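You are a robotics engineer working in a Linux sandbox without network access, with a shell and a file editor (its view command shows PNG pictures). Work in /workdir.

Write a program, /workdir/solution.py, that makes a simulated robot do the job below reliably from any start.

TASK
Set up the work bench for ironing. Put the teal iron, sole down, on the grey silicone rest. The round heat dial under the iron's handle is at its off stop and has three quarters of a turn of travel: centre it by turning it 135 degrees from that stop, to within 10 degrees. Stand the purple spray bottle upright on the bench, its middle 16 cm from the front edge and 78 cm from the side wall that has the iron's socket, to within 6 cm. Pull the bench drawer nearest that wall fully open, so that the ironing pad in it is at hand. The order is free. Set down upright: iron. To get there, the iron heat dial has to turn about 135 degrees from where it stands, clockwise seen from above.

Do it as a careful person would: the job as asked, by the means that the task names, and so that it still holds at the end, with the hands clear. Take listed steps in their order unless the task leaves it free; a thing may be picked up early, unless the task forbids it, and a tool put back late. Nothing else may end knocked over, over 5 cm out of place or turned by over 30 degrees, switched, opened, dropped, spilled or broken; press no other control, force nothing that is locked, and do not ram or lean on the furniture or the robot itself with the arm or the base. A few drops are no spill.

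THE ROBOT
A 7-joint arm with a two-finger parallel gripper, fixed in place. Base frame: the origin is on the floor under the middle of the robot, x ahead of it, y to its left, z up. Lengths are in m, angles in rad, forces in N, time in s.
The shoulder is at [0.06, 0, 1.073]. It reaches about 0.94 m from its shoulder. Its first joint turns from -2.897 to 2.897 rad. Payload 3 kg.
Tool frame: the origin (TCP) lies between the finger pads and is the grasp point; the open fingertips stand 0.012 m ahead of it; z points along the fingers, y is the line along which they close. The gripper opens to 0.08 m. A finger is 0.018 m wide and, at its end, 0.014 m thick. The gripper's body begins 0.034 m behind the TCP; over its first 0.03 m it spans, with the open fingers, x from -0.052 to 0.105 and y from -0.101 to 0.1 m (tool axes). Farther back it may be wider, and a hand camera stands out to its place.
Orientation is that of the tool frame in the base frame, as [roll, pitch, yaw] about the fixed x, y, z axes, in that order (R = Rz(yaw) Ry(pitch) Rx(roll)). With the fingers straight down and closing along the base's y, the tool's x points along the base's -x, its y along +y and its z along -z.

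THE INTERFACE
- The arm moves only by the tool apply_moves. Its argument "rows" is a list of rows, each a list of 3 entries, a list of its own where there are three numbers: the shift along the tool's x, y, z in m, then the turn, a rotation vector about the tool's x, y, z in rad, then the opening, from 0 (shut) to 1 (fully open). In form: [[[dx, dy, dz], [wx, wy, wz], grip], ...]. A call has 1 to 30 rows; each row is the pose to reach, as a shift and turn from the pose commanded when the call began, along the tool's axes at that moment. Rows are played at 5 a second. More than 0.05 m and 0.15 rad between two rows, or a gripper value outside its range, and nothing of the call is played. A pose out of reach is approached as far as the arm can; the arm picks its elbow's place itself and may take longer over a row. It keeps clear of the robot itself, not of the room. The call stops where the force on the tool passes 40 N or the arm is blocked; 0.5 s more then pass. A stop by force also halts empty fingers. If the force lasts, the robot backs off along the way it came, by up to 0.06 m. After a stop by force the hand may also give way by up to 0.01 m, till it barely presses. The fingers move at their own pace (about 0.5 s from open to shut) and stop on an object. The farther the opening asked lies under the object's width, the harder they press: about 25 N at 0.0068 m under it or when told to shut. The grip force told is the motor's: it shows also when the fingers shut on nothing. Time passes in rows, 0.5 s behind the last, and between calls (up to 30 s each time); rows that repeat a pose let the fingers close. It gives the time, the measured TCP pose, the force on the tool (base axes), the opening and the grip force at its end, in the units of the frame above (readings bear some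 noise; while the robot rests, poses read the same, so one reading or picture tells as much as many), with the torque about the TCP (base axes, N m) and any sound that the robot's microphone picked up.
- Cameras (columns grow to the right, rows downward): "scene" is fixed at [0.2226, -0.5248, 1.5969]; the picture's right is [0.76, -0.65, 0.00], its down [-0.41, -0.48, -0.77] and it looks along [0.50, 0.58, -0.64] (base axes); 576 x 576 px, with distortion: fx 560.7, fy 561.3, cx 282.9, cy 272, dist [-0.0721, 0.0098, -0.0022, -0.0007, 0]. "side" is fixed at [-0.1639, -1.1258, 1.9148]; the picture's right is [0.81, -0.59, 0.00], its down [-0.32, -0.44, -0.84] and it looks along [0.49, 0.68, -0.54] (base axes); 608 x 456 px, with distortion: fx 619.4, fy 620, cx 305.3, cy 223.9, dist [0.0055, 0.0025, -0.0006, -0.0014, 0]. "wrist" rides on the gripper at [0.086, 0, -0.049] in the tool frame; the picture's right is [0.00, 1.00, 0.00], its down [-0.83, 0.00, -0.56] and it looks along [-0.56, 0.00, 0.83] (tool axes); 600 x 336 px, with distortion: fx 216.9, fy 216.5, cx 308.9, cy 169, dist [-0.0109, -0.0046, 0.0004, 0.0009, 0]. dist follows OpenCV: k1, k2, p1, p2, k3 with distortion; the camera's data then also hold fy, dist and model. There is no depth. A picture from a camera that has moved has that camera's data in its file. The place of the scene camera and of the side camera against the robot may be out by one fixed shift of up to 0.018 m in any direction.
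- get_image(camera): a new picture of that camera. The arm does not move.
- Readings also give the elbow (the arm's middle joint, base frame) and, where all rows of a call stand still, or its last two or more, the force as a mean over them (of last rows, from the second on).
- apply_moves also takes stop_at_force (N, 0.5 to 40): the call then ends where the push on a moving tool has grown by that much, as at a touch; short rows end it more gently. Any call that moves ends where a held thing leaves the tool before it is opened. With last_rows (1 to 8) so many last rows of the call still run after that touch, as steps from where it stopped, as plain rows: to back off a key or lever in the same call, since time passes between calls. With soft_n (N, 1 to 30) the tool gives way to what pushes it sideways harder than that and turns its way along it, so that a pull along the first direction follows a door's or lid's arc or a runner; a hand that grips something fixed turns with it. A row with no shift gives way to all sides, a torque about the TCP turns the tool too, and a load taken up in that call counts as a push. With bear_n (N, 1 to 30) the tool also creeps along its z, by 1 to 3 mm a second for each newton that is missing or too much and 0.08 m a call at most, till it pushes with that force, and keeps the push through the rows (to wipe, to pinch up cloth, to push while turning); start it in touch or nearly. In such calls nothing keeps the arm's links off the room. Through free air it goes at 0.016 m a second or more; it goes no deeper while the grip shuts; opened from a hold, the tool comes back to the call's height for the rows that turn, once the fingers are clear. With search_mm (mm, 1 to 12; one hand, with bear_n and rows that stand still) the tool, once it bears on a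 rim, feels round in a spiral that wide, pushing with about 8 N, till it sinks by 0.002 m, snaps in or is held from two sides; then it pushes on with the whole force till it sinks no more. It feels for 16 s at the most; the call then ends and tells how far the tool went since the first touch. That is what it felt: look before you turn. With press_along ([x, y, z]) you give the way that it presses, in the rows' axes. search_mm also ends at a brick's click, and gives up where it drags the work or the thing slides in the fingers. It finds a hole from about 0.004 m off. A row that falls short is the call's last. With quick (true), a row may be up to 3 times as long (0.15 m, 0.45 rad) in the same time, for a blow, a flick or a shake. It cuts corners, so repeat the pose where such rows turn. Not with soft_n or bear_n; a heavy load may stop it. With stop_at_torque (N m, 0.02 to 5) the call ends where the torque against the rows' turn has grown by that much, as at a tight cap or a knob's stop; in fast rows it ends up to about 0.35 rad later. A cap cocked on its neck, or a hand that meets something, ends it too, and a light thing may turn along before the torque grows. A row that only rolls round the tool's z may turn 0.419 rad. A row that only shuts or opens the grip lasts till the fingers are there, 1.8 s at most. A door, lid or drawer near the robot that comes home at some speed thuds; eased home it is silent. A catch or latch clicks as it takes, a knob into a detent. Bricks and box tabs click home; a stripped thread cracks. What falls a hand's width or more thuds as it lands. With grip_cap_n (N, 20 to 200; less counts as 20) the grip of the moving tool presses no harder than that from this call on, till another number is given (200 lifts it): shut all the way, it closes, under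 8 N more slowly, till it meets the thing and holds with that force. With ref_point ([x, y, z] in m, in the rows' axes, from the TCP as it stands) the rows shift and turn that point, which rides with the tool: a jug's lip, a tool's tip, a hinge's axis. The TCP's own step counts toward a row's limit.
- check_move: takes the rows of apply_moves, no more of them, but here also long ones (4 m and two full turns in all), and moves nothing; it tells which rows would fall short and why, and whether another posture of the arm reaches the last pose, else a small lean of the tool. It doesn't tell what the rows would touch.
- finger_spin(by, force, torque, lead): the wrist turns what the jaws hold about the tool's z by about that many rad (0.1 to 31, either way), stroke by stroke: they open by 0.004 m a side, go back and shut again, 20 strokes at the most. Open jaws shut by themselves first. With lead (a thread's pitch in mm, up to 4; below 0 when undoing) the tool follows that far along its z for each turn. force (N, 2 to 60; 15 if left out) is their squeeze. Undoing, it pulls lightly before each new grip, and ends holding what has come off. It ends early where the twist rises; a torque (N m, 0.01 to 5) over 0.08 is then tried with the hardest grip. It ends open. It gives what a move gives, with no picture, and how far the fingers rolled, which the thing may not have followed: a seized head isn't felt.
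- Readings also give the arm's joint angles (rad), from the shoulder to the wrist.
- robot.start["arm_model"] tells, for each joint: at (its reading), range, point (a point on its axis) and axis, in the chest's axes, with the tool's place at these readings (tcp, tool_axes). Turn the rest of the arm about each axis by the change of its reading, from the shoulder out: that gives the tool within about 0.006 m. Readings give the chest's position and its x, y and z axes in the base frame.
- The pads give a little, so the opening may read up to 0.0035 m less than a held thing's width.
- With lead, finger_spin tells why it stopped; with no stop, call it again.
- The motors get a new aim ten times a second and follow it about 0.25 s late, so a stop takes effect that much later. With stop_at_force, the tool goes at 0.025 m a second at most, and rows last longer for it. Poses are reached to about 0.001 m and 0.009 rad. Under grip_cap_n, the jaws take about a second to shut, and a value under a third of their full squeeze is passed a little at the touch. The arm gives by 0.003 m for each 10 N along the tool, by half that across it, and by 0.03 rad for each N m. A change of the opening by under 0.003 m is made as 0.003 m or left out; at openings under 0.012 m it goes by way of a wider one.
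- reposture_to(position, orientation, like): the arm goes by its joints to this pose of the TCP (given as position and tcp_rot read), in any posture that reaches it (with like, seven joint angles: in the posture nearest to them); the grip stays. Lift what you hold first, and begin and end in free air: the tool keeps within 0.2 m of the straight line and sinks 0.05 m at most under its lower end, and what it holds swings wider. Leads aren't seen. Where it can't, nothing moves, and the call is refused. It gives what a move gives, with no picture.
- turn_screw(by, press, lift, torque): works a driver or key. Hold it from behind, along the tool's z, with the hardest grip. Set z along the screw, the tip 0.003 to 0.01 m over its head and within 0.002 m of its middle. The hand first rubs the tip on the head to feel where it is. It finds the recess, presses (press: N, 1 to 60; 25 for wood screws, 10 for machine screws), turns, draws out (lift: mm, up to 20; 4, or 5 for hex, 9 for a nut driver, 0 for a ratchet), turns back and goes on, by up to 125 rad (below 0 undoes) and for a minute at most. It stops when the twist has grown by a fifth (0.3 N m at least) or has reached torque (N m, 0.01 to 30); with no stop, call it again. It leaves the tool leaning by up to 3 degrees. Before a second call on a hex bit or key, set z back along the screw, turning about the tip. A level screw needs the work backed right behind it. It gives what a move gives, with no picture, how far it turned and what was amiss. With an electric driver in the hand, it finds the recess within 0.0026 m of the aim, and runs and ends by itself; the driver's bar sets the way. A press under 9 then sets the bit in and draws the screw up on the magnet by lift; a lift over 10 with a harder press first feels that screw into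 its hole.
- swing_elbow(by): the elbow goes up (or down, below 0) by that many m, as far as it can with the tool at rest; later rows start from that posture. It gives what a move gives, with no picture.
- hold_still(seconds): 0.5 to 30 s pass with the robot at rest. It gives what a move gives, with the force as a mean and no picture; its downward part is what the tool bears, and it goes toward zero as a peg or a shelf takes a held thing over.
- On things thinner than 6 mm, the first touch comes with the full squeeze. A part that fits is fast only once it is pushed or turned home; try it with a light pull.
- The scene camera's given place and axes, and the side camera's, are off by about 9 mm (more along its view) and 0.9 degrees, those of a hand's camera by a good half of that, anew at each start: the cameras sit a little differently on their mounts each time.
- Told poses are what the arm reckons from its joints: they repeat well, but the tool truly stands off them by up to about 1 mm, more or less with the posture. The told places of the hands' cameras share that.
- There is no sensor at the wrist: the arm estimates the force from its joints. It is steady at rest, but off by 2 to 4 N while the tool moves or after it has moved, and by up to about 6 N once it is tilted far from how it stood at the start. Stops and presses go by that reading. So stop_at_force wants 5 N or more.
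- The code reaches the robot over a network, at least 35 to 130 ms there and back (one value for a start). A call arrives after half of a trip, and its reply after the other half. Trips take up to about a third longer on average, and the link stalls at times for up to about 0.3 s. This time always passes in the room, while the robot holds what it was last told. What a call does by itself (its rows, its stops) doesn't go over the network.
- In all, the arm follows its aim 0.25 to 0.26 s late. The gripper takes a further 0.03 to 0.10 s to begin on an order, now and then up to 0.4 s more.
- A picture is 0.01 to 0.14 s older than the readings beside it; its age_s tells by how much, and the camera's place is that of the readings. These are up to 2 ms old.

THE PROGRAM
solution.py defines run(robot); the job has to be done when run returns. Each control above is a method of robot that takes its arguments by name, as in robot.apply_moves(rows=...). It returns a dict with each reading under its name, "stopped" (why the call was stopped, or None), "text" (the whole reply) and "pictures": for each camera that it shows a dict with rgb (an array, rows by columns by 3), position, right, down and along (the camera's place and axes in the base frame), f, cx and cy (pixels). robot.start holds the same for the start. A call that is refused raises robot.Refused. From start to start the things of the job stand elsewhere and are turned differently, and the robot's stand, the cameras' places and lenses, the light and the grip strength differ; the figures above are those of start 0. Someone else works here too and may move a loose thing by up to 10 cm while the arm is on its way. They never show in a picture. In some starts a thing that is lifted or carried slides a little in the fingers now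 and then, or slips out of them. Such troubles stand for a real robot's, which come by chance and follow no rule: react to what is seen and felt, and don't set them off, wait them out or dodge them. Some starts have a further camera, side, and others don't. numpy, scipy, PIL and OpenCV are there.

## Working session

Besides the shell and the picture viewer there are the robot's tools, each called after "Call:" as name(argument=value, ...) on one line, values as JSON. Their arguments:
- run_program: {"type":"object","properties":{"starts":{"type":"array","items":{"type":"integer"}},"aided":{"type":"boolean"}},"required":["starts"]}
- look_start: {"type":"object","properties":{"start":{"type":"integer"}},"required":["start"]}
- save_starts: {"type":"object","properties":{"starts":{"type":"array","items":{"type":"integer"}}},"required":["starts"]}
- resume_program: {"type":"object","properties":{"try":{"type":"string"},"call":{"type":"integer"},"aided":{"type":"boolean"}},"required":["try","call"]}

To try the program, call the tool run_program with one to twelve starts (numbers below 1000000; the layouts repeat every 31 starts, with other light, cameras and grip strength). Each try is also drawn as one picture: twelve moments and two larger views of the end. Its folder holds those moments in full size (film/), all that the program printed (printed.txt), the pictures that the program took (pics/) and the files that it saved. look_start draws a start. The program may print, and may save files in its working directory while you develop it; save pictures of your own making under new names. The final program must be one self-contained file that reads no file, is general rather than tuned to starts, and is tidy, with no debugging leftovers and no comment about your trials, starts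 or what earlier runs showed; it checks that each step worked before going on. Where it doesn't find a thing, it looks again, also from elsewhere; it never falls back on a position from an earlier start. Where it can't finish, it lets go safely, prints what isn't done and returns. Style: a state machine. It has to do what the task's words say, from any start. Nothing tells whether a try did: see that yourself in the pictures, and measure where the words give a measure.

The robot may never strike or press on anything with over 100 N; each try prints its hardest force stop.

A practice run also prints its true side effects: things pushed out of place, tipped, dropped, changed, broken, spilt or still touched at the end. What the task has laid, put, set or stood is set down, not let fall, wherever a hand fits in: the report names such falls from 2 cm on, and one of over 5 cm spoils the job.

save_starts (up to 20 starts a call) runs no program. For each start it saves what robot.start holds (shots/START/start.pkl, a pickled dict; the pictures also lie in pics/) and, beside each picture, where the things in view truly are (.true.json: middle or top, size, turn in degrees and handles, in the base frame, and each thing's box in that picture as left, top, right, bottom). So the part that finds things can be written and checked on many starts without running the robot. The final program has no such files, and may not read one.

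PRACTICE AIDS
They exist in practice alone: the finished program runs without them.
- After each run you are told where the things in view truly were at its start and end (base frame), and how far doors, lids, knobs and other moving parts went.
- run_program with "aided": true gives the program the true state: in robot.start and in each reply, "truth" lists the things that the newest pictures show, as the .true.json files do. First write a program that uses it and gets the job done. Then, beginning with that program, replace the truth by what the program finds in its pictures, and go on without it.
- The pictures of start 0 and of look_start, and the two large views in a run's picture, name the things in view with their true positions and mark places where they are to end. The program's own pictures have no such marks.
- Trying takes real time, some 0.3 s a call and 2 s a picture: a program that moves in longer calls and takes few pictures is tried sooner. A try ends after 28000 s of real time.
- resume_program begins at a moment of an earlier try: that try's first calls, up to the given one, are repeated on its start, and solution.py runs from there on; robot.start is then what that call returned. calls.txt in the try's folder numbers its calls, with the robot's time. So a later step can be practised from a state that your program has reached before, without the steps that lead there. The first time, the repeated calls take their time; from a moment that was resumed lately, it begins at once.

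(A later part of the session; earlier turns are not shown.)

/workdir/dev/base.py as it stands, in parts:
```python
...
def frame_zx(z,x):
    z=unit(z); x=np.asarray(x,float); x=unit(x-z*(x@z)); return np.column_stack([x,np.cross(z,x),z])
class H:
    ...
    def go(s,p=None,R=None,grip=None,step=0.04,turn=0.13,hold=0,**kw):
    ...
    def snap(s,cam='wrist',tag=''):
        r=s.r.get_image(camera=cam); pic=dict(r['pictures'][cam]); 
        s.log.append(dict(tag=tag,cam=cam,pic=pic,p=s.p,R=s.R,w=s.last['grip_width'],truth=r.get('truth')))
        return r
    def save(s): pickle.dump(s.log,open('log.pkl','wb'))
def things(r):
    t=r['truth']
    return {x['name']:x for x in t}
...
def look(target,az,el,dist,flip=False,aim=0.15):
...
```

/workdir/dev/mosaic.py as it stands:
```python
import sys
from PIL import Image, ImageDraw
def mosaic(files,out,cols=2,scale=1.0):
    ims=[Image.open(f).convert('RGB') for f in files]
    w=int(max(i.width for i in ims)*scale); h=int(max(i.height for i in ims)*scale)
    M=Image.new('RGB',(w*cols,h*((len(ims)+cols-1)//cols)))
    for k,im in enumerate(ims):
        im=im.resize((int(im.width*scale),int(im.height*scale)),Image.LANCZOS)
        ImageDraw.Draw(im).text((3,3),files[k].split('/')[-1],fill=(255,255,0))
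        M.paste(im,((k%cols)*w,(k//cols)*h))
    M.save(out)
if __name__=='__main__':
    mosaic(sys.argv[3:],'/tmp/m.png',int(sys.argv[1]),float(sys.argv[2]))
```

```bash
cd /workdir/runs/005_start1/pics; ls *_wrist.png | tr '\n' ' '; python3 /workdir/dev/mosaic.py 3 1.0 $(ls *_wrist.png | tail -n 16 | head -15)
```

```text
051_wrist.png 054_wrist.png 056_wrist.png 058_wrist.png 061_wrist.png 063_wrist.png 065_wrist.png 068_wrist.png 070_wrist.png 072_wrist.png 074_wrist.png 077_wrist.png 079_wrist.png 081_wrist.png 084_wrist.png 086_wrist.png 
```

View /tmp/m.png

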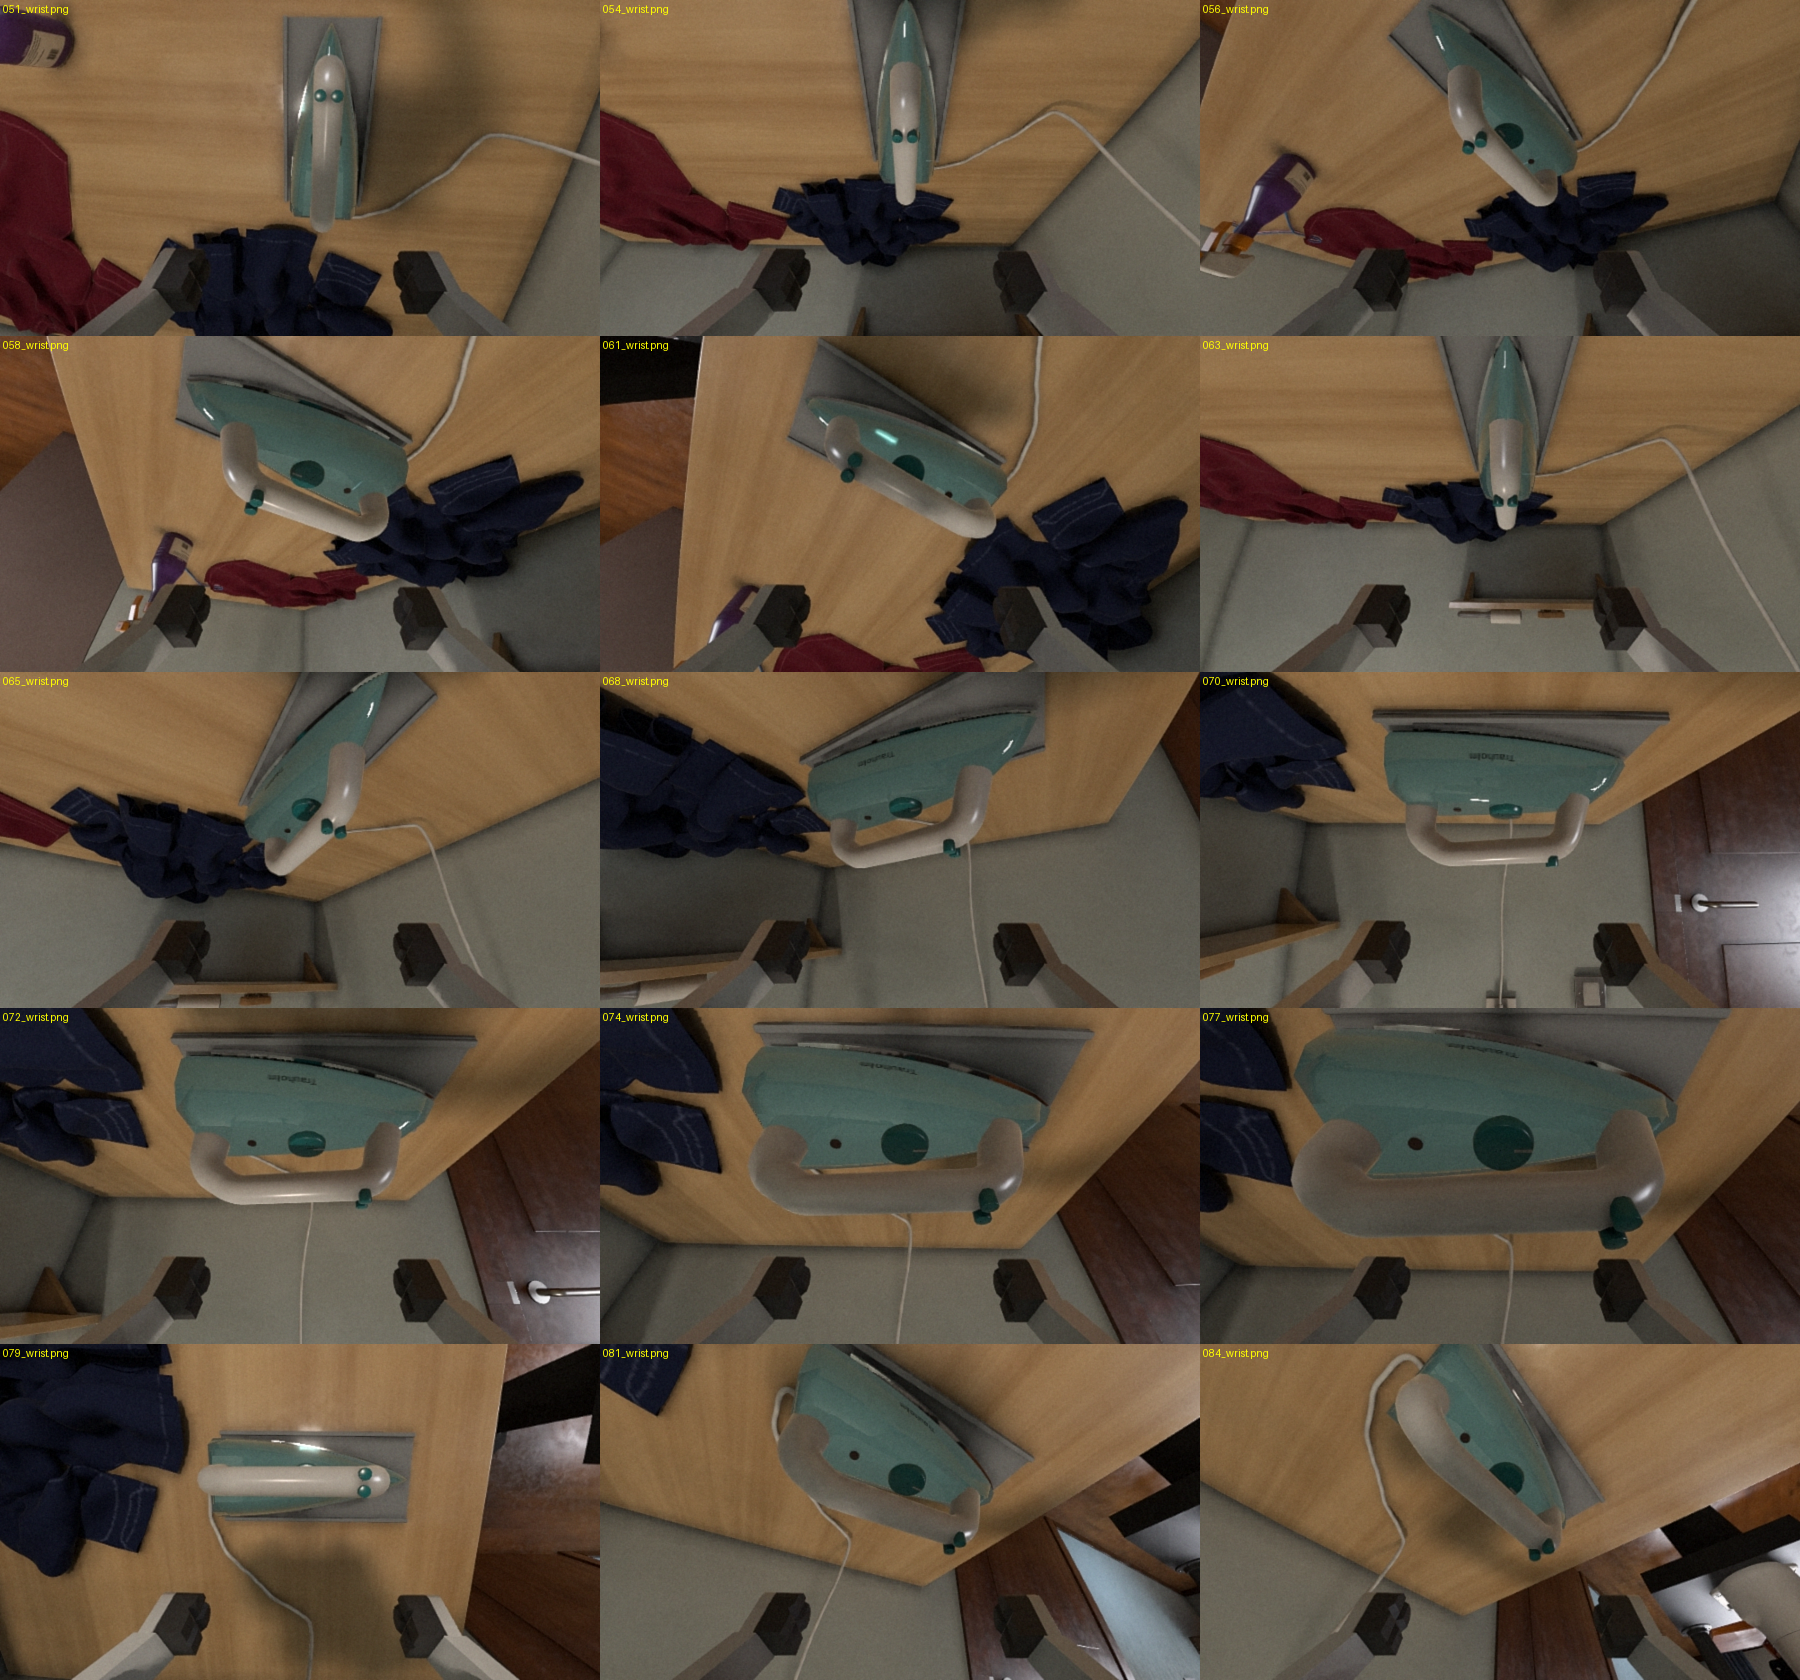

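```bash
cd /workdir; cat dev/base.py > solution.py; cat >> solution.py <<'E'
def dial(r):
    T=things(r); return T['iron heat dial']['now'],T['iron']['centre'],T['iron']['yaw']
def run(robot):
    h=H(robot); d=np.radians
    c=np.array([0.715,0.25,0.85])
    phi=d(50); z=np.array([0,np.cos(phi),-np.sin(phi)]); R=frame_zx(z,[0,0,-1])
    rim=c+[0,-0.02,0]
    t=np.array([-1,0,0.])
    def tcp(s,back): return rim+t*s-z*(0.012+back)
    h.go(tcp(-0.01,0.08),R,grip=0.0,hold=2); h.snap(); h.snap('side')
    for k in range(3):
        h.go(tcp(-0.01,0.012),R,step=0.02,hold=1); f0=np.array(h.last['contact_force'])
        if k==0: h.snap()
        r=h.go(tcp(-0.01,-0.008),R,step=0.002,stop_at_force=6); print('touch depth',(h.p-tcp(-0.01,0))@z,'dF',np.array(r['contact_force'])-f0,dial(r))
        if k==0: h.snap(); h.snap('side'); h.snap('scene')
        for j in range(4):
            kw=dict(bear_n=8) if k==1 else {}
            r=h.go(h.p+t*0.005,R,step=0.0025,**kw); print('s',(h.p-rim)@t,'depth',(h.p-tcp(0,0))@z,'dF',(np.array(r['contact_force'])-f0).round(1),dial(r), r.get('sound'))
        h.go(h.p-z*0.012,R,step=0.01); print(dial(h.last))
    h.go(h.p-z*0.06,R)
    p,R=look(c,d(90),d(52),0.17,flip=True); h.go(p+[0,-0.05,0.02],R); h.go(p,R); r=h.snap(); print(dial(r))
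    h.save()
E
```

```text
(no output)
```

Call:
resume_program(try="runs/005_start1", call=73, aided=true)

```text
start 1: the program ran to its end; ended at 109 s after 32 calls; force stops 0; side effects: none; picture: runs/006_start1/film.png
truly, at the start (base frame, m): iron middle [0.7, 0.48, 0.836], turned 90.0 degrees; silicone iron rest middle [0.7, 0.25, 0.766], turned 90.0 degrees; iron heat dial middle [0.7, 0.495, 0.839], turned to 0.0 degrees (shut 0.0, open 270.0); small spray bottle middle [0.661, -0.002, 0.872], turned -46.0 degrees; work bench top [0.88, -0.12, 0.76], turned 90.0 degrees; left bench drawer middle [0.612, 0.333, 0.632], slid to 0.0 (shut 0.0, open 0.33); small spray bottle trigger middle [0.64, 0.02, 0.94], turned to -0.0 degrees (shut 0.0, open 20.0)
truly, at the end (base frame, m): iron middle [0.7, 0.25, 0.841], turned 0.0 degrees; silicone iron rest middle [0.7, 0.25, 0.766], turned 90.0 degrees; iron heat dial middle [0.715, 0.251, 0.845], turned to 80.0 degrees (shut 0.0, open 270.0); small spray bottle middle [0.581, -0.2, 0.872], turned -46.0 degrees; work bench top [0.88, -0.12, 0.76], turned 90.0 degrees; left bench drawer middle [0.612, 0.333, 0.632], slid to 0.0 (shut 0.0, open 0.33); iron cord middle [0.761, 0.497, 0.922]; small spray bottle trigger middle [0.56, -0.178, 0.94], turned to -0.0 degrees (shut 0.0, open 20.0)
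truly, parts that move: iron heat dial turns from 0 (shut) to 270 (open) degrees: 0 at the start, 0 to 80 on the way, 80 at the end; left bench drawer slides from 0 (shut) to 330 (open) mm: 0 at the start, 0 to 0 on the way, 0 at the end; small spray bottle trigger turns from 0 (shut) to 20 (open) degrees: -0 at the start, -0 to -0 on the way, -0 at the end; bench light switch rocker turns from -7 (shut) to 7 (open) degrees: 7 at the start, 7 to 7 on the way, 7 at the end; middle bench drawer slides from 0 (shut) to 330 (open) mm: 0 at the start, 0 to 0 on the way, 0 at the end
47] None
s 0.0030999999999999917 depth 0.0005294822998115297 dF [ 2.6 -3.9  6.4] (29.6, [0.7, 0.25, 0.842], 0.0) None
go t=95.3 err [ 0.   0.6 -0.5] 0.003 F [2.8, -3.5, 6.4] w 0.0 17.8 q [0.583, 0.731, -0.456, 1.7, 1.251, 1.049, -2.155] None
s 0.008099999999999996 depth 0.0012981770871828935 dF [ 3.4 -2.5  6.8] (43.2, [0.7, 0.25, 0.842], 0.0) None
go t=96.3 err [-1.4  2.6 -4.1] 0.008 F [-1.3, 0.2, -1.1] w 0.0 17.9 q [0.578, 0.717, -0.461, 1.707, 1.236, 1.063, -2.157] None
(46.1, [0.7, 0.25, 0.841], 0.0)
go t=97.5 err [-0.4 -0.5  0.6] 0.004 F [-0.8, -0.9, -0.1] w 0.0 18.2 q [0.55, 0.754, -0.459, 1.632, 1.222, 1.089, -2.122] None
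go t=100.1 err [ 1. -4.  6.] 0.003 F [1.3, -3.0, 1.9] w 0.0 17.3 q [0.548, 0.778, -0.442, 1.614, 1.232, 1.073, -2.122] stopped in row 10: the force on the tool changed by as much as was asked; the commanded pose now lies on the row's line, as far along as the tool got
touch depth 0.000786597343686135 dF [ 2.1 -2.1  2. ] (43.1, [0.7, 0.25, 0.842], 0.0)
go t=101.3 err [-0.3 -0.4 -0.3] 0.005 F [1.9, -1.6, 2.3] w 0.0 18.0 q [0.555, 0.761, -0.44, 1.644, 1.237, 1.056, -2.14] None
s -0.005700000000000038 depth 0.0007592956327471978 dF [ 2.7 -0.7  2.4] (53.9, [0.7, 0.25, 0.842], 0.0) None
go t=102.4 err [-0.3  0.2  0.2] 0.003 F [2.3, -1.7, 2.7] w 0.0 18.3 q [0.559, 0.749, -0.44, 1.663, 1.236, 1.054, -2.138] None
s -0.00040000000000006697 depth 0.0007346442660607306 dF [ 3.1 -0.8  2.8] (58.2, [0.7, 0.25, 0.842], 0.0) None
go t=103.6 err [-0.4 -0.5 -0.3] 0.004 F [1.9, -3.6, 1.2] w 0.0 17.7 q [0.565, 0.735, -0.44, 1.688, 1.237, 1.045, -2.145] None
s 0.0050000000000000044 depth 0.0006430637941531287 dF [ 2.7 -2.7  1.3] (69.3, [0.7, 0.25, 0.842], 0.0) None
go t=104.8 err [1.  0.5 0. ] 0.009 F [2.5, -2.4, 2.4] w 0.0 18.4 q [0.569, 0.723, -0.436, 1.707, 1.239, 1.037, -2.164] None
s 0.009000000000000008 depth 0.0009644575989963988 dF [ 3.3 -1.5  2.5] (78.6, [0.7, 0.25, 0.842], 0.0) None
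go t=105.7 err [-1.1 -0.5 -0.6] 0.005 F [-0.5, 0.9, 0.1] w 0.0 17.7 q [0.564, 0.702, -0.445, 1.719, 1.222, 1.051, -2.149] None
(80.0, [0.7, 0.25, 0.841], 0.0)
go t=106.7 err [ 0.   1.  -0.6] 0.006 F [1.1, 0.5, -0.7] w 0.0 18.4 q [0.531, 0.606, -0.482, 1.756, 1.154, 1.112, -2.142] None
go t=108.0 err [ 0.2 -1.   1.1] 0.004 F [1.3, -0.1, -1.1] w 0.0 18.1 q [0.805, 0.585, -0.693, 1.649, 0.658, 1.077, -1.696] None
go t=109.0 err [-0.2  0.5 -0.2] 0.005 F [-0.1, -0.9, 0.5] w 0.0 17.8 q [0.845, 0.651, -0.665, 1.6, 0.693, 1.049, -1.646] None
(80.0, [0.7, 0.25, 0.841], 0.0)
```

```bash
cd /workdir/runs/006_start1; grep -v "^go" printed.txt | cut -c1-200; cd pics; ls *.png | tail -8 | tr '\n' ' '; python3 /workdir/dev/mosaic.py 3 1.0 $(ls *.png | tail -n 6)
```

```text
touch depth 0.0005171566164682873 dF [ 0.9 -1.2  2.8] (0.0, [0.701, 0.25, 0.842], 0.0)
s -0.0049000000000000155 depth 0.0005294822998115297 dF [ 2.6 -1.9  1.4] (0.1, [0.701, 0.25, 0.842], 0.0) None
s -0.00019999999999997797 depth 0.0007196682384650182 dF [ 0.6 -2.4  5.1] (0.1, [0.7, 0.25, 0.842], 0.0) None
s 0.005199999999999982 depth 0.00041325046121746064 dF [ 0.9 -1.5 -0.2] (0.8, [0.7, 0.25, 0.842], 0.0) None
s 0.009499999999999953 depth 0.0006580398217488413 dF [ 2.4 -1.5  0.5] (0.7, [0.7, 0.25, 0.842], 0.0) None
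(0.7, [0.7, 0.25, 0.841], 0.0)
touch depth 0.0005937610607801766 dF [ 0.6 -0.9  3.8] (-0.0, [0.7, 0.25, 0.842], 0.0)
s -0.007199999999999984 depth 0.0007346442660607306 dF [ 5.2 -2.6  5.7] (4.5, [0.7, 0.25, 0.842], 0.0) None
s -0.0016000000000000458 depth 0.0005294822998115297 dF [ 4.1 -3.7  7.3] (17.2, [0.7, 0.25, 0.842], 0.0) None
s 0.0030999999999999917 depth 0.0005294822998115297 dF [ 2.6 -3.9  6.4] (29.6, [0.7, 0.25, 0.842], 0.0) None
s 0.008099999999999996 depth 0.0012981770871828935 dF [ 3.4 -2.5  6.8] (43.2, [0.7, 0.25, 0.842], 0.0) None
(46.1, [0.7, 0.25, 0.841], 0.0)
touch depth 0.000786597343686135 dF [ 2.1 -2.1  2. ] (43.1, [0.7, 0.25, 0.842], 0.0)
s -0.005700000000000038 depth 0.0007592956327471978 dF [ 2.7 -0.7  2.4] (53.9, [0.7, 0.25, 0.842], 0.0) None
s -0.00040000000000006697 depth 0.0007346442660607306 dF [ 3.1 -0.8  2.8] (58.2, [0.7, 0.25, 0.842], 0.0) None
s 0.0050000000000000044 depth 0.0006430637941531287 dF [ 2.7 -2.7  1.3] (69.3, [0.7, 0.25, 0.842], 0.0) None
s 0.009000000000000008 depth 0.0009644575989963988 dF [ 3.3 -1.5  2.5] (78.6, [0.7, 0.25, 0.842], 0.0) None
(80.0, [0.7, 0.25, 0.841], 0.0)
(80.0, [0.7, 0.25, 0.841], 0.0)
088_wrist.png 090_wrist.png 091_side.png 094_wrist.png 096_wrist.png 097_side.png 098_scene.png 125_wrist.png 
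```

View /tmp/m.png

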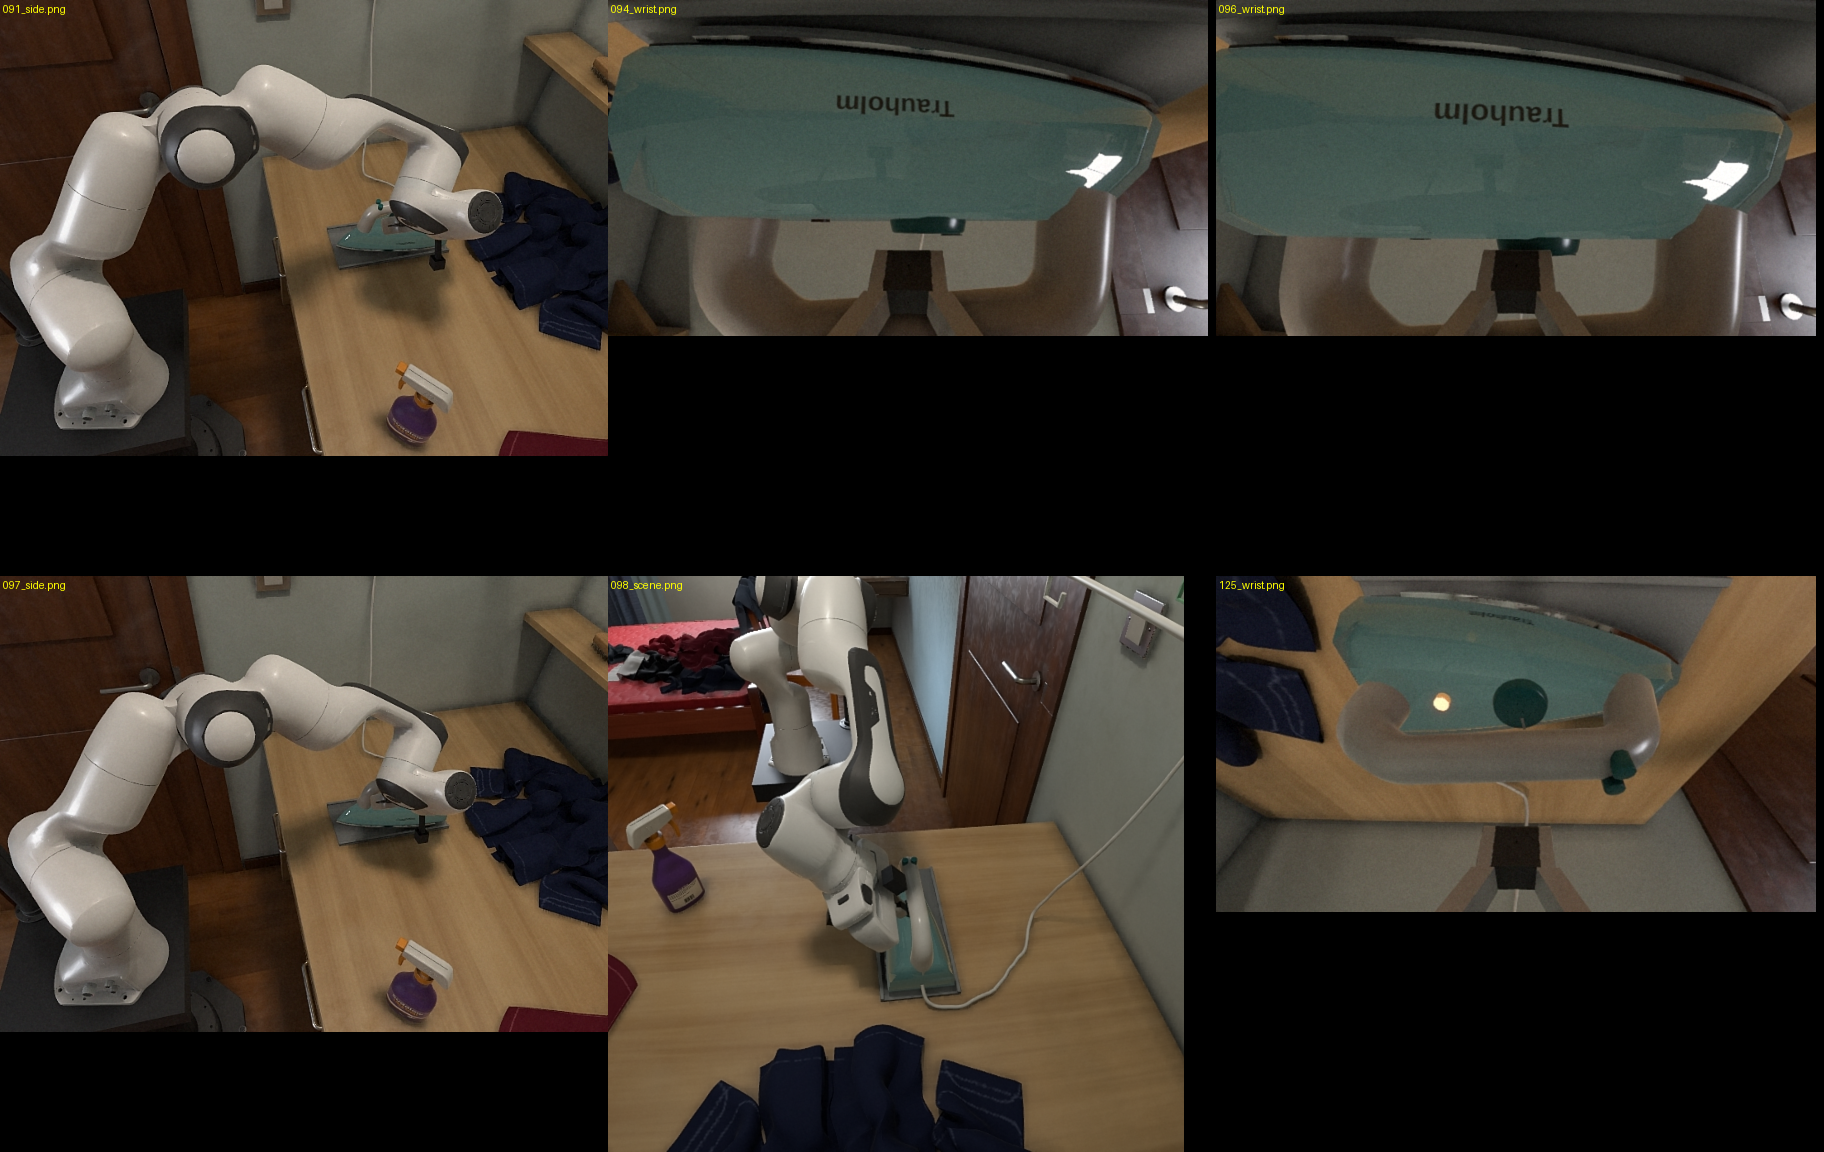

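```bash
cd /workdir; cat > dev/vis.py <<'E'
import numpy as np, cv2, pickle, json, glob, os
from scipy.spatial.transform import Rotation as Rot
def truth(s):
    T={}
    for f in glob.glob(f'/workdir/shots/{s}/pics/*.true.json'):
        for t in json.load(open(f))['things']: T[t['name']]=t
    return T
def start(s): return pickle.load(open(f'/workdir/shots/{s}/start.pkl','rb'))
def bench_frame(s):
    b=truth(s%31)['work bench']; a=np.radians(b['yaw']-90)
    R=Rot.from_euler('z',a).as_matrix()
    return np.array(b['top'])+R@[-0.43,0.72,0],R
class Cam:
    def __init__(s,pic,dp=np.zeros(3),dw=np.zeros(3)):
        s.pic=pic; s.rgb=pic['rgb']; R=np.column_stack([pic['right'],pic['down'],pic['along']])
        R=Rot.from_matrix(R).as_matrix()
        s.p=np.array(pic['position'])+R@dp; s.R=R@Rot.from_rotvec(dw).as_matrix()
        s.f=np.array([pic['f'],pic.get('fy',pic['f'])]); s.c=np.array([pic['cx'],pic['cy']]); s.d=np.array(pic.get('dist',np.zeros(5)))
    def proj(s,P):
        Q=(np.asarray(P)-s.p)@s.R; z=np.maximum(Q[...,2],1e-6); x=np.clip(Q[...,0]/z,-2,2); y=np.clip(Q[...,1]/z,-2,2)
        k1,k2,p1,p2,k3=s.d; r2=x*x+y*y; g=1+r2*(k1+r2*(k2+r2*k3))
        return np.stack([x*g+2*p1*x*y+p2*(r2+2*x*x),y*g+p1*(r2+2*y*y)+2*p2*x*y],-1)*s.f+s.c
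    def ray(s,px):
        K=np.array([[s.f[0],0,s.c[0]],[0,s.f[1],s.c[1]],[0,0,1]])
        n=cv2.undistortPoints(np.asarray(px,float).reshape(-1,1,2),K,s.d).reshape(-1,2)
        return np.c_[n,np.ones(len(n))]@s.R.T
    def sample(s,P,img=None):
        uv=s.proj(P).astype(np.float32); img=s.rgb if img is None else img
        ok=(uv[...,0]>=0)&(uv[...,1]>=0)&(uv[...,0]<=img.shape[1]-1)&(uv[...,1]<=img.shape[0]-1)&(((np.asarray(P)-s.p)@s.R[:,2])>0.01)
        return cv2.remap(img,uv[...,0],uv[...,1],cv2.INTER_LINEAR),ok
def save(f,rgb): cv2.imwrite(f,np.ascontiguousarray(np.clip(rgb,0,255).astype(np.uint8)[...,::-1]))
E
cat > /tmp/a.py <<'E'
import sys; sys.path.insert(0,'/workdir/dev')
from vis import *
def avg(grid,sel=lambda c,o,R:True):
    ims=[]
    for s in range(40):
        o,R=bench_frame(s); d=start(s)
        for n,pic in d['pictures'].items():
            c=Cam(pic)
            if not sel(c,o,R): continue
            im,ok=c.sample(grid@R.T+o); im=im.astype(float); im[~ok]=np.nan; ims.append(im.astype(np.float32))
    return np.nan_to_num(np.nanmedian(ims,0))
res=0.003
U,V=np.meshgrid(np.arange(-0.15,0.95,res),np.arange(0.15,-1.55,-res),indexing='ij')
top=avg(np.stack([U,V,0*U],-1))
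def grid(im,a0,b0,sa,sb):
    im=np.ascontiguousarray(np.clip(im*1.4,0,255).astype(np.uint8))
    for i in range(im.shape[0]):
        a=a0+sa*i*res
        if abs(a/0.1-round(a/0.1))<res/0.2: cv2.putText(im,'%.1f'%a,(0,i+4),0,0.35,(0,255,255)); im[i,25::8]=(0,255,255)
    for j in range(im.shape[1]):
        b=b0+sb*j*res
        if abs(b/0.1-round(b/0.1))<res/0.2: cv2.putText(im,'%.1f'%b,(j-10,10),0,0.35,(0,255,255)); im[15::8,j]=(0,255,255)
    return im
a=grid(top,-0.15,0.15,1,-1)
g=top.mean(2)
print('front',[(round(U[i,0],3),int(g[i,100:300].mean())) for i in range(34,46)])
ch=top[...,0]-top[...,2]
print('left',[(round(V[0,j],3),int(ch[60:90,j].mean())) for j in range(25,45)])
Z,V2=np.meshgrid(np.arange(0.05,-0.35,-res),np.arange(0.15,-1.55,-res),indexing='ij')
fr=avg(np.stack([0*Z-0.037,V2,Z],-1),lambda c,o,R:((c.p-o)@R[:,0])<-0.2)
b=grid(fr*1.5,0.05,0.15,-1,-1)
Z,U2=np.meshgrid(np.arange(0.95,-0.1,-res),np.arange(-0.75,0.95,res),indexing='ij')
w=avg(np.stack([U2,0*Z+0.05,Z],-1),lambda c,o,R:((c.p-o)@R[:,1])<-0.7)
c=grid(w,0.95,-0.75,-1,1)
W=min(a.shape[1],b.shape[1],c.shape[1])
save('/tmp/m.png',cv2.resize(np.vstack([a[:,:W],b[:,:W],c[:,:W]]),None,fx=1.7,fy=1.7,interpolation=cv2.INTER_CUBIC))
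E
python3 /tmp/a.py 2>/dev/null | sed 's/np.float64//g'
```

```text
front [((-0.048), 45), ((-0.045), 47), ((-0.042), 51), ((-0.039), 56), ((-0.036), 67), ((-0.033), 81), ((-0.03), 93), ((-0.027), 100), ((-0.024), 102), ((-0.021), 105), ((-0.018), 106), ((-0.015), 107)]
left [((0.075), 20), ((0.072), 22), ((0.069), 23), ((0.066), 26), ((0.063), 27), ((0.06), 30), ((0.057), 34), ((0.054), 36), ((0.051), 39), ((0.048), 43), ((0.045), 47), ((0.042), 50), ((0.039), 51), ((0.036), 53), ((0.033), 55), ((0.03), 56), ((0.027), 58), ((0.024), 59), ((0.021), 60), ((0.018), 61)]
```

View /tmp/m.png

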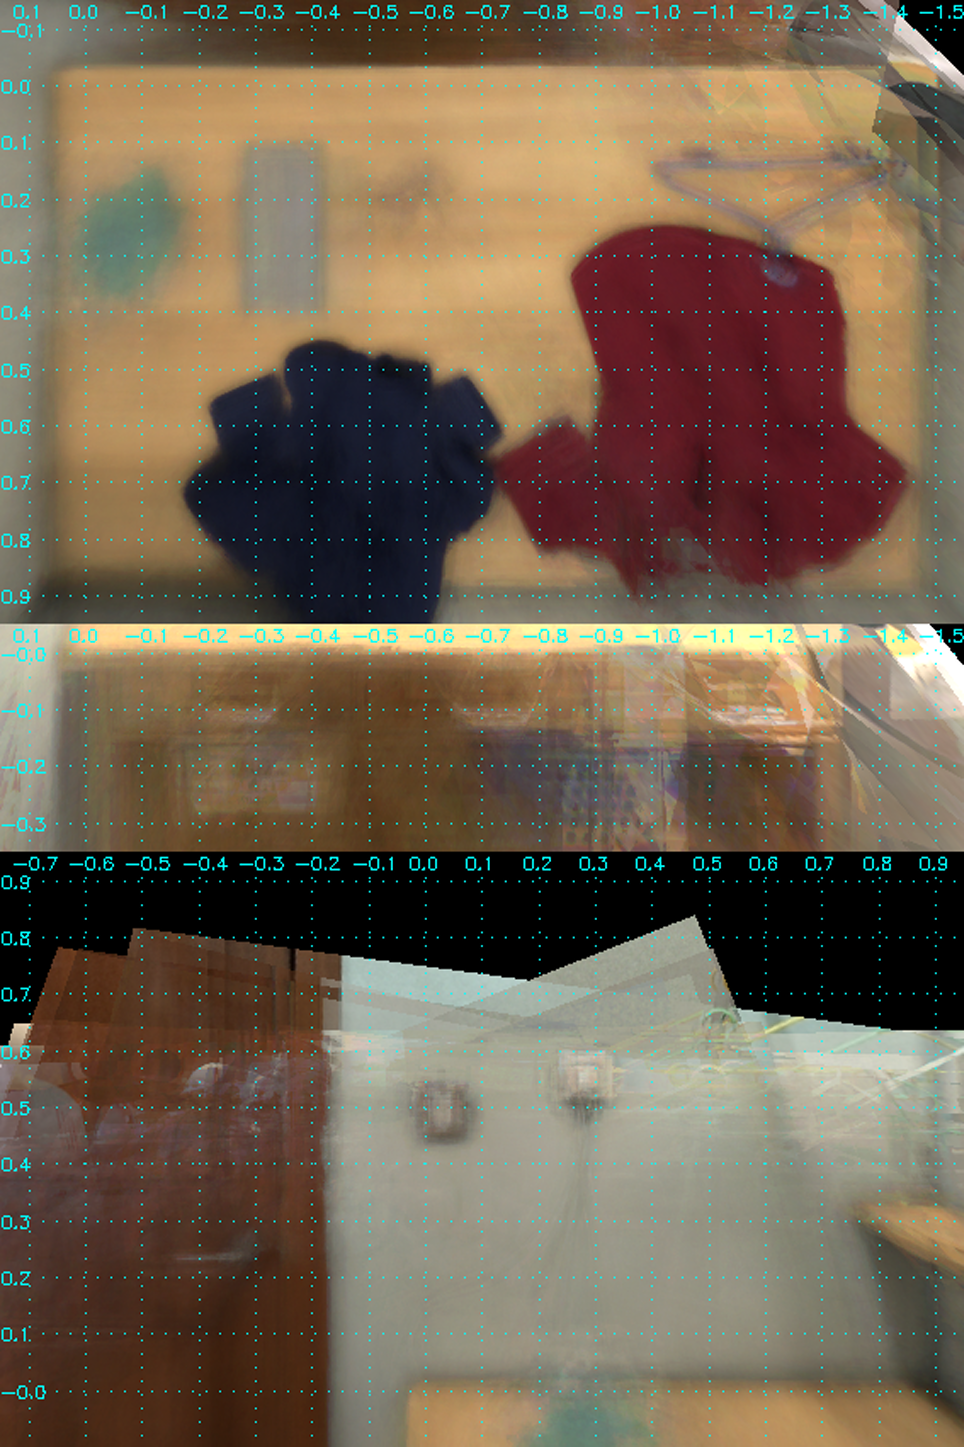

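```bash
cd /workdir; cat > /tmp/a.py <<'E'
import sys; sys.path.insert(0,'/workdir/dev')
from vis import *
rng=np.random.default_rng(0)
rows={}
W=900; img=np.full((W,W*2,3),255,np.uint8)
cols=dict(wood=(200,120,0),rest=(90,90,90),teal=(0,170,170),purple=(160,0,200),wall=(0,200,0),navy=(0,0,200),red=(220,0,0),floor=(90,40,0),handle=(255,150,200),head=(230,230,0))
for s in range(40):
    o,R=bench_frame(s); d=start(s); T=truth(s%31)
    def ob(name,pts):
        t=T[name]; Rr=Rot.from_euler('z',t['yaw'],degrees=True).as_matrix(); return np.array(pts)@Rr.T+[t['centre'][0],t['centre'][1],0.76]
    def box(a,b): return rng.uniform(a,b,(200,3))
    for n,pic in d['pictures'].items():
        c=Cam(pic); im=cv2.GaussianBlur(pic['rgb'].astype(np.float32),(0,0),1.0)
        P=dict(wood=box([0.0,-0.9,0],[0.09,-0.1,0])@R.T+o,rest=ob('silicone iron rest',box([-.04,-.1,.006],[.04,.1,.006])),
          teal=ob('iron',box([-.05,-.02,.02],[.1,.02,.04])),purple=ob('small spray bottle',box([-0.0,-.005,.08],[.01,.005,.11])),
          wall=box([-0.1,0.06,0.1],[0.6,0.06,0.3])@R.T+o,navy=box([0.55,-0.55,0.02],[0.8,-0.35,0.02])@R.T+o,red=box([0.35,-1.2,0.01],[0.6,-0.95,0.01])@R.T+o,
          floor=box([-0.3,-1,-0.76],[-0.1,-0.1,-0.76])@R.T+o,handle=ob('iron',box([-.03,0,.129],[.06,0,.129])),head=ob('small spray bottle',box([-0.01,0,.215],[.02,0,.215])))
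        M={}
        for k,p in P.items():
            v,ok=c.sample(p[None],im); v=v[0][ok[0]]
            if len(v)>50: M[k]=np.median(v,0)
        for k,v in M.items():
            rows.setdefault(k,[]).append(v)
            L=np.log(v+4); a=np.array([L[0]-L[1],L[2]-L[1]])
            cv2.circle(img,(int(W*0.35+a[0]*450),int(W*0.55-a[1]*450)),3,cols[k],-1 if n=='wrist' else 1)
            if 'wood' in M:
                Lw=np.log(M['wood']+4); a=a-np.array([Lw[0]-Lw[1],Lw[2]-Lw[1]])+[0.27,-0.5]
                cv2.circle(img,(W+int(W*0.35+a[0]*450),int(W*0.55-a[1]*450)),3,cols[k],-1 if n=='wrist' else 1)
for off in (0,W):
  for t in np.arange(-0.6,1.3,0.2):
    x=off+int(W*.35+t*450); cv2.line(img,(x,0),(x,W),(220,220,220)); cv2.putText(img,'%.1f'%t,(x,12),0,0.4,(0,0,0))
  for t in np.arange(-0.8,1.1,0.2):
    y=int(W*.55-t*450); cv2.line(img,(off,y),(off+W,y),(220,220,220)); cv2.putText(img,'%.1f'%t,(off,y),0,0.4,(0,0,0))
save('/tmp/m.png',cv2.resize(img,None,fx=0.8,fy=0.8,interpolation=cv2.INTER_AREA))
for k,v in rows.items(): print(k,np.percentile(v,[3,50,97],axis=0).round().astype(int).tolist())
E
python3 /tmp/a.py
```

```text
wood [[103, 80, 54], [143, 113, 74], [184, 143, 104]]
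rest [[72, 72, 69], [103, 100, 95], [133, 130, 125]]
teal [[49, 66, 59], [70, 90, 84], [112, 120, 115]]
purple [[33, 19, 37], [54, 33, 58], [104, 93, 106]]
wall [[83, 79, 72], [108, 106, 94], [137, 136, 124]]
navy [[7, 9, 17], [15, 16, 27], [32, 33, 45]]
handle [[36, 33, 30], [132, 125, 118], [191, 183, 175]]
head [[57, 45, 36], [138, 130, 113], [210, 198, 180]]
red [[48, 10, 15], [69, 18, 24], [127, 113, 101]]
floor [[42, 30, 15], [81, 52, 37], [171, 136, 98]]
```

View /tmp/m.png

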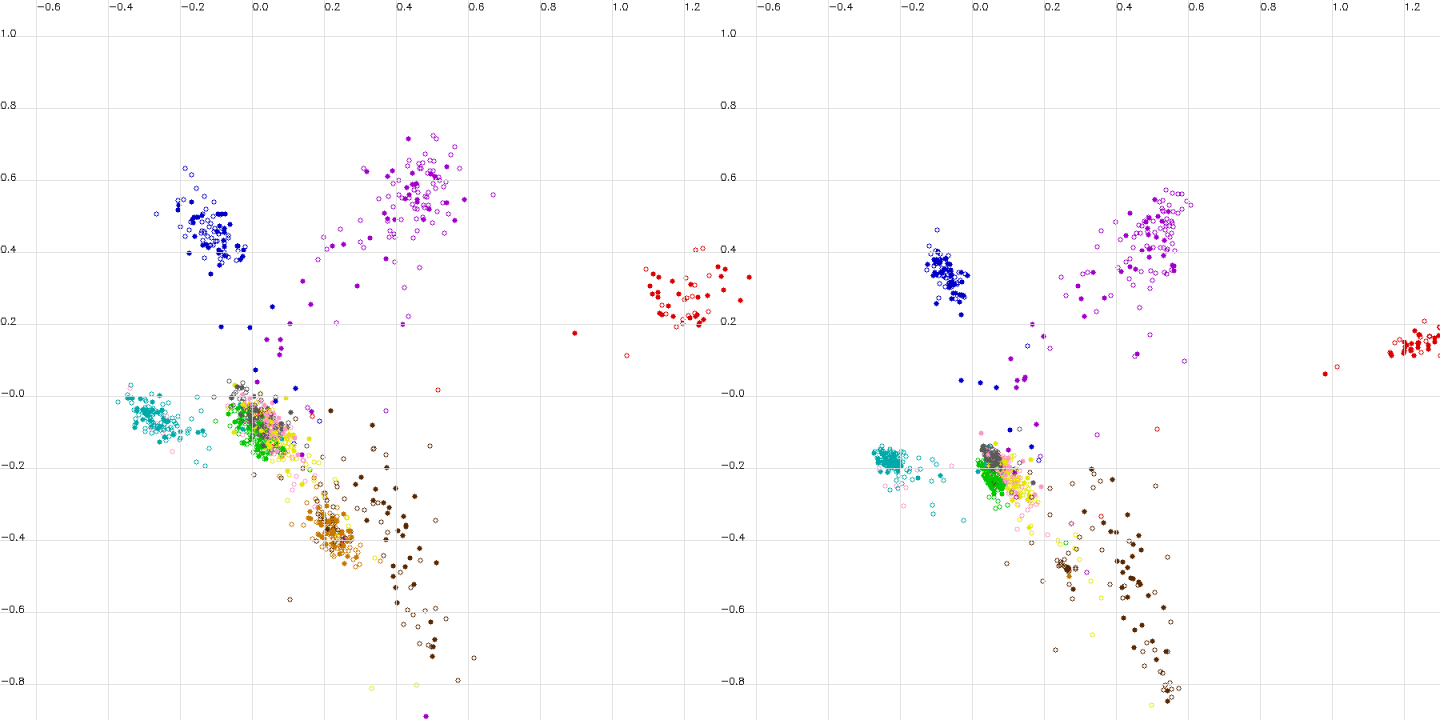

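```bash
cd /workdir; cat > /tmp/a.py <<'E'
import sys; sys.path.insert(0,'/workdir/dev')
from vis import *
L=[]
for r in ('003','004','005','006'): L+=[x for x in pickle.load(open(f'runs/{r}_start1/log.pkl','rb')) if x['cam']=='wrist']
for x in L[::5]:
    c=Cam(x['pic']); print((x['R'].T@(c.p-x['p'])*1000).round(1),Rot.from_matrix(x['R'].T@c.R).as_rotvec().round(4),x['w'])
for s in range(0,40,6):
    d=start(s); c=Cam(d['pictures']['wrist']); R=Rot.from_euler('xyz',d['tcp_rot']).as_matrix()
    print(s,(R.T@(c.p-d['position'])*1000).round(1),Rot.from_matrix(R.T@c.R).as_rotvec().round(4),c.f,c.c,c.d)
def z(im,x,y,w,h,k): return cv2.resize(np.clip(im[y:y+h,x:x+w]*1.7,0,255).astype(np.uint8),None,fx=k,fy=k,interpolation=cv2.INTER_CUBIC)
im=lambda f: cv2.imread(f)[...,::-1].astype(float)
a=z(im('runs/005_start1/pics/084_wrist.png'),60,236,460,100,4)
b=z(im('runs/006_start1/pics/125_wrist.png'),230,236,140,100,4)
c=z(im('runs/004_start1/pics/021_wrist.png'),60,236,160,100,4)
d=z(im('runs/004_start1/pics/021_wrist.png'),380,236,160,100,4)
save('/tmp/m.png',np.vstack([a,np.hstack([b,c,d])]))
E
python3 /tmp/a.py
```

```text
[ 87.4  -0.9 -49.2] [-0.4681 -0.4688  1.5203] 0.08
[ 87.2  -0.4 -49.4] [-0.4662 -0.4675  1.5203] 0.0
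[ 86.3  -1.1 -49.3] [-0.4667 -0.4676  1.5192] 0.08
[ 86.2   1.  -50.2] [-0.4666 -0.4666  1.5205] 0.0295
[ 87.   -0.8 -49.6] [-0.4664 -0.4687  1.5181] 0.0796
[ 86.9   0.4 -50.2] [-0.466  -0.4681  1.5207] 0.0796
[ 86.5   1.2 -49.7] [-0.468  -0.4674  1.5193] 0.0796
[ 85.7   1.1 -49.5] [-0.4678 -0.4677  1.5201] 0.0
0 [ 85.2   1.  -49.5] [-0.4677 -0.4672  1.5202] [216.9 216.5] [308.9 169. ] [-0.0109 -0.0046  0.0004  0.0009  0.    ]
6 [ 85.3   0.4 -49.5] [-0.4688 -0.4674  1.5187] [216.9 216.5] [308.9 169. ] [-0.0109 -0.0046  0.0004  0.0009  0.    ]
12 [ 86.6  -1.  -49.7] [-0.4699 -0.4667  1.5195] [216.9 216.5] [308.9 169. ] [-0.0109 -0.0046  0.0004  0.0009  0.    ]
18 [ 85.2  -0.2 -49.5] [-0.4701 -0.4667  1.5193] [216.9 216.5] [308.9 169. ] [-0.0109 -0.0046  0.0004  0.0009  0.    ]
24 [ 86.6  -0.5 -49.7] [-0.4643 -0.4678  1.5198] [216.9 216.5] [308.9 169. ] [-0.0109 -0.0046  0.0004  0.0009  0.    ]
30 [ 86.8  -0.5 -49.2] [-0.4676 -0.4678  1.5186] [216.9 216.5] [308.9 169. ] [-0.0109 -0.0046  0.0004  0.0009  0.    ]
36 [ 86.4   1.6 -49.5] [-0.4654 -0.4697  1.5198] [216.9 216.5] [308.9 169. ] [-0.0109 -0.0046  0.0004  0.0009  0.    ]
```

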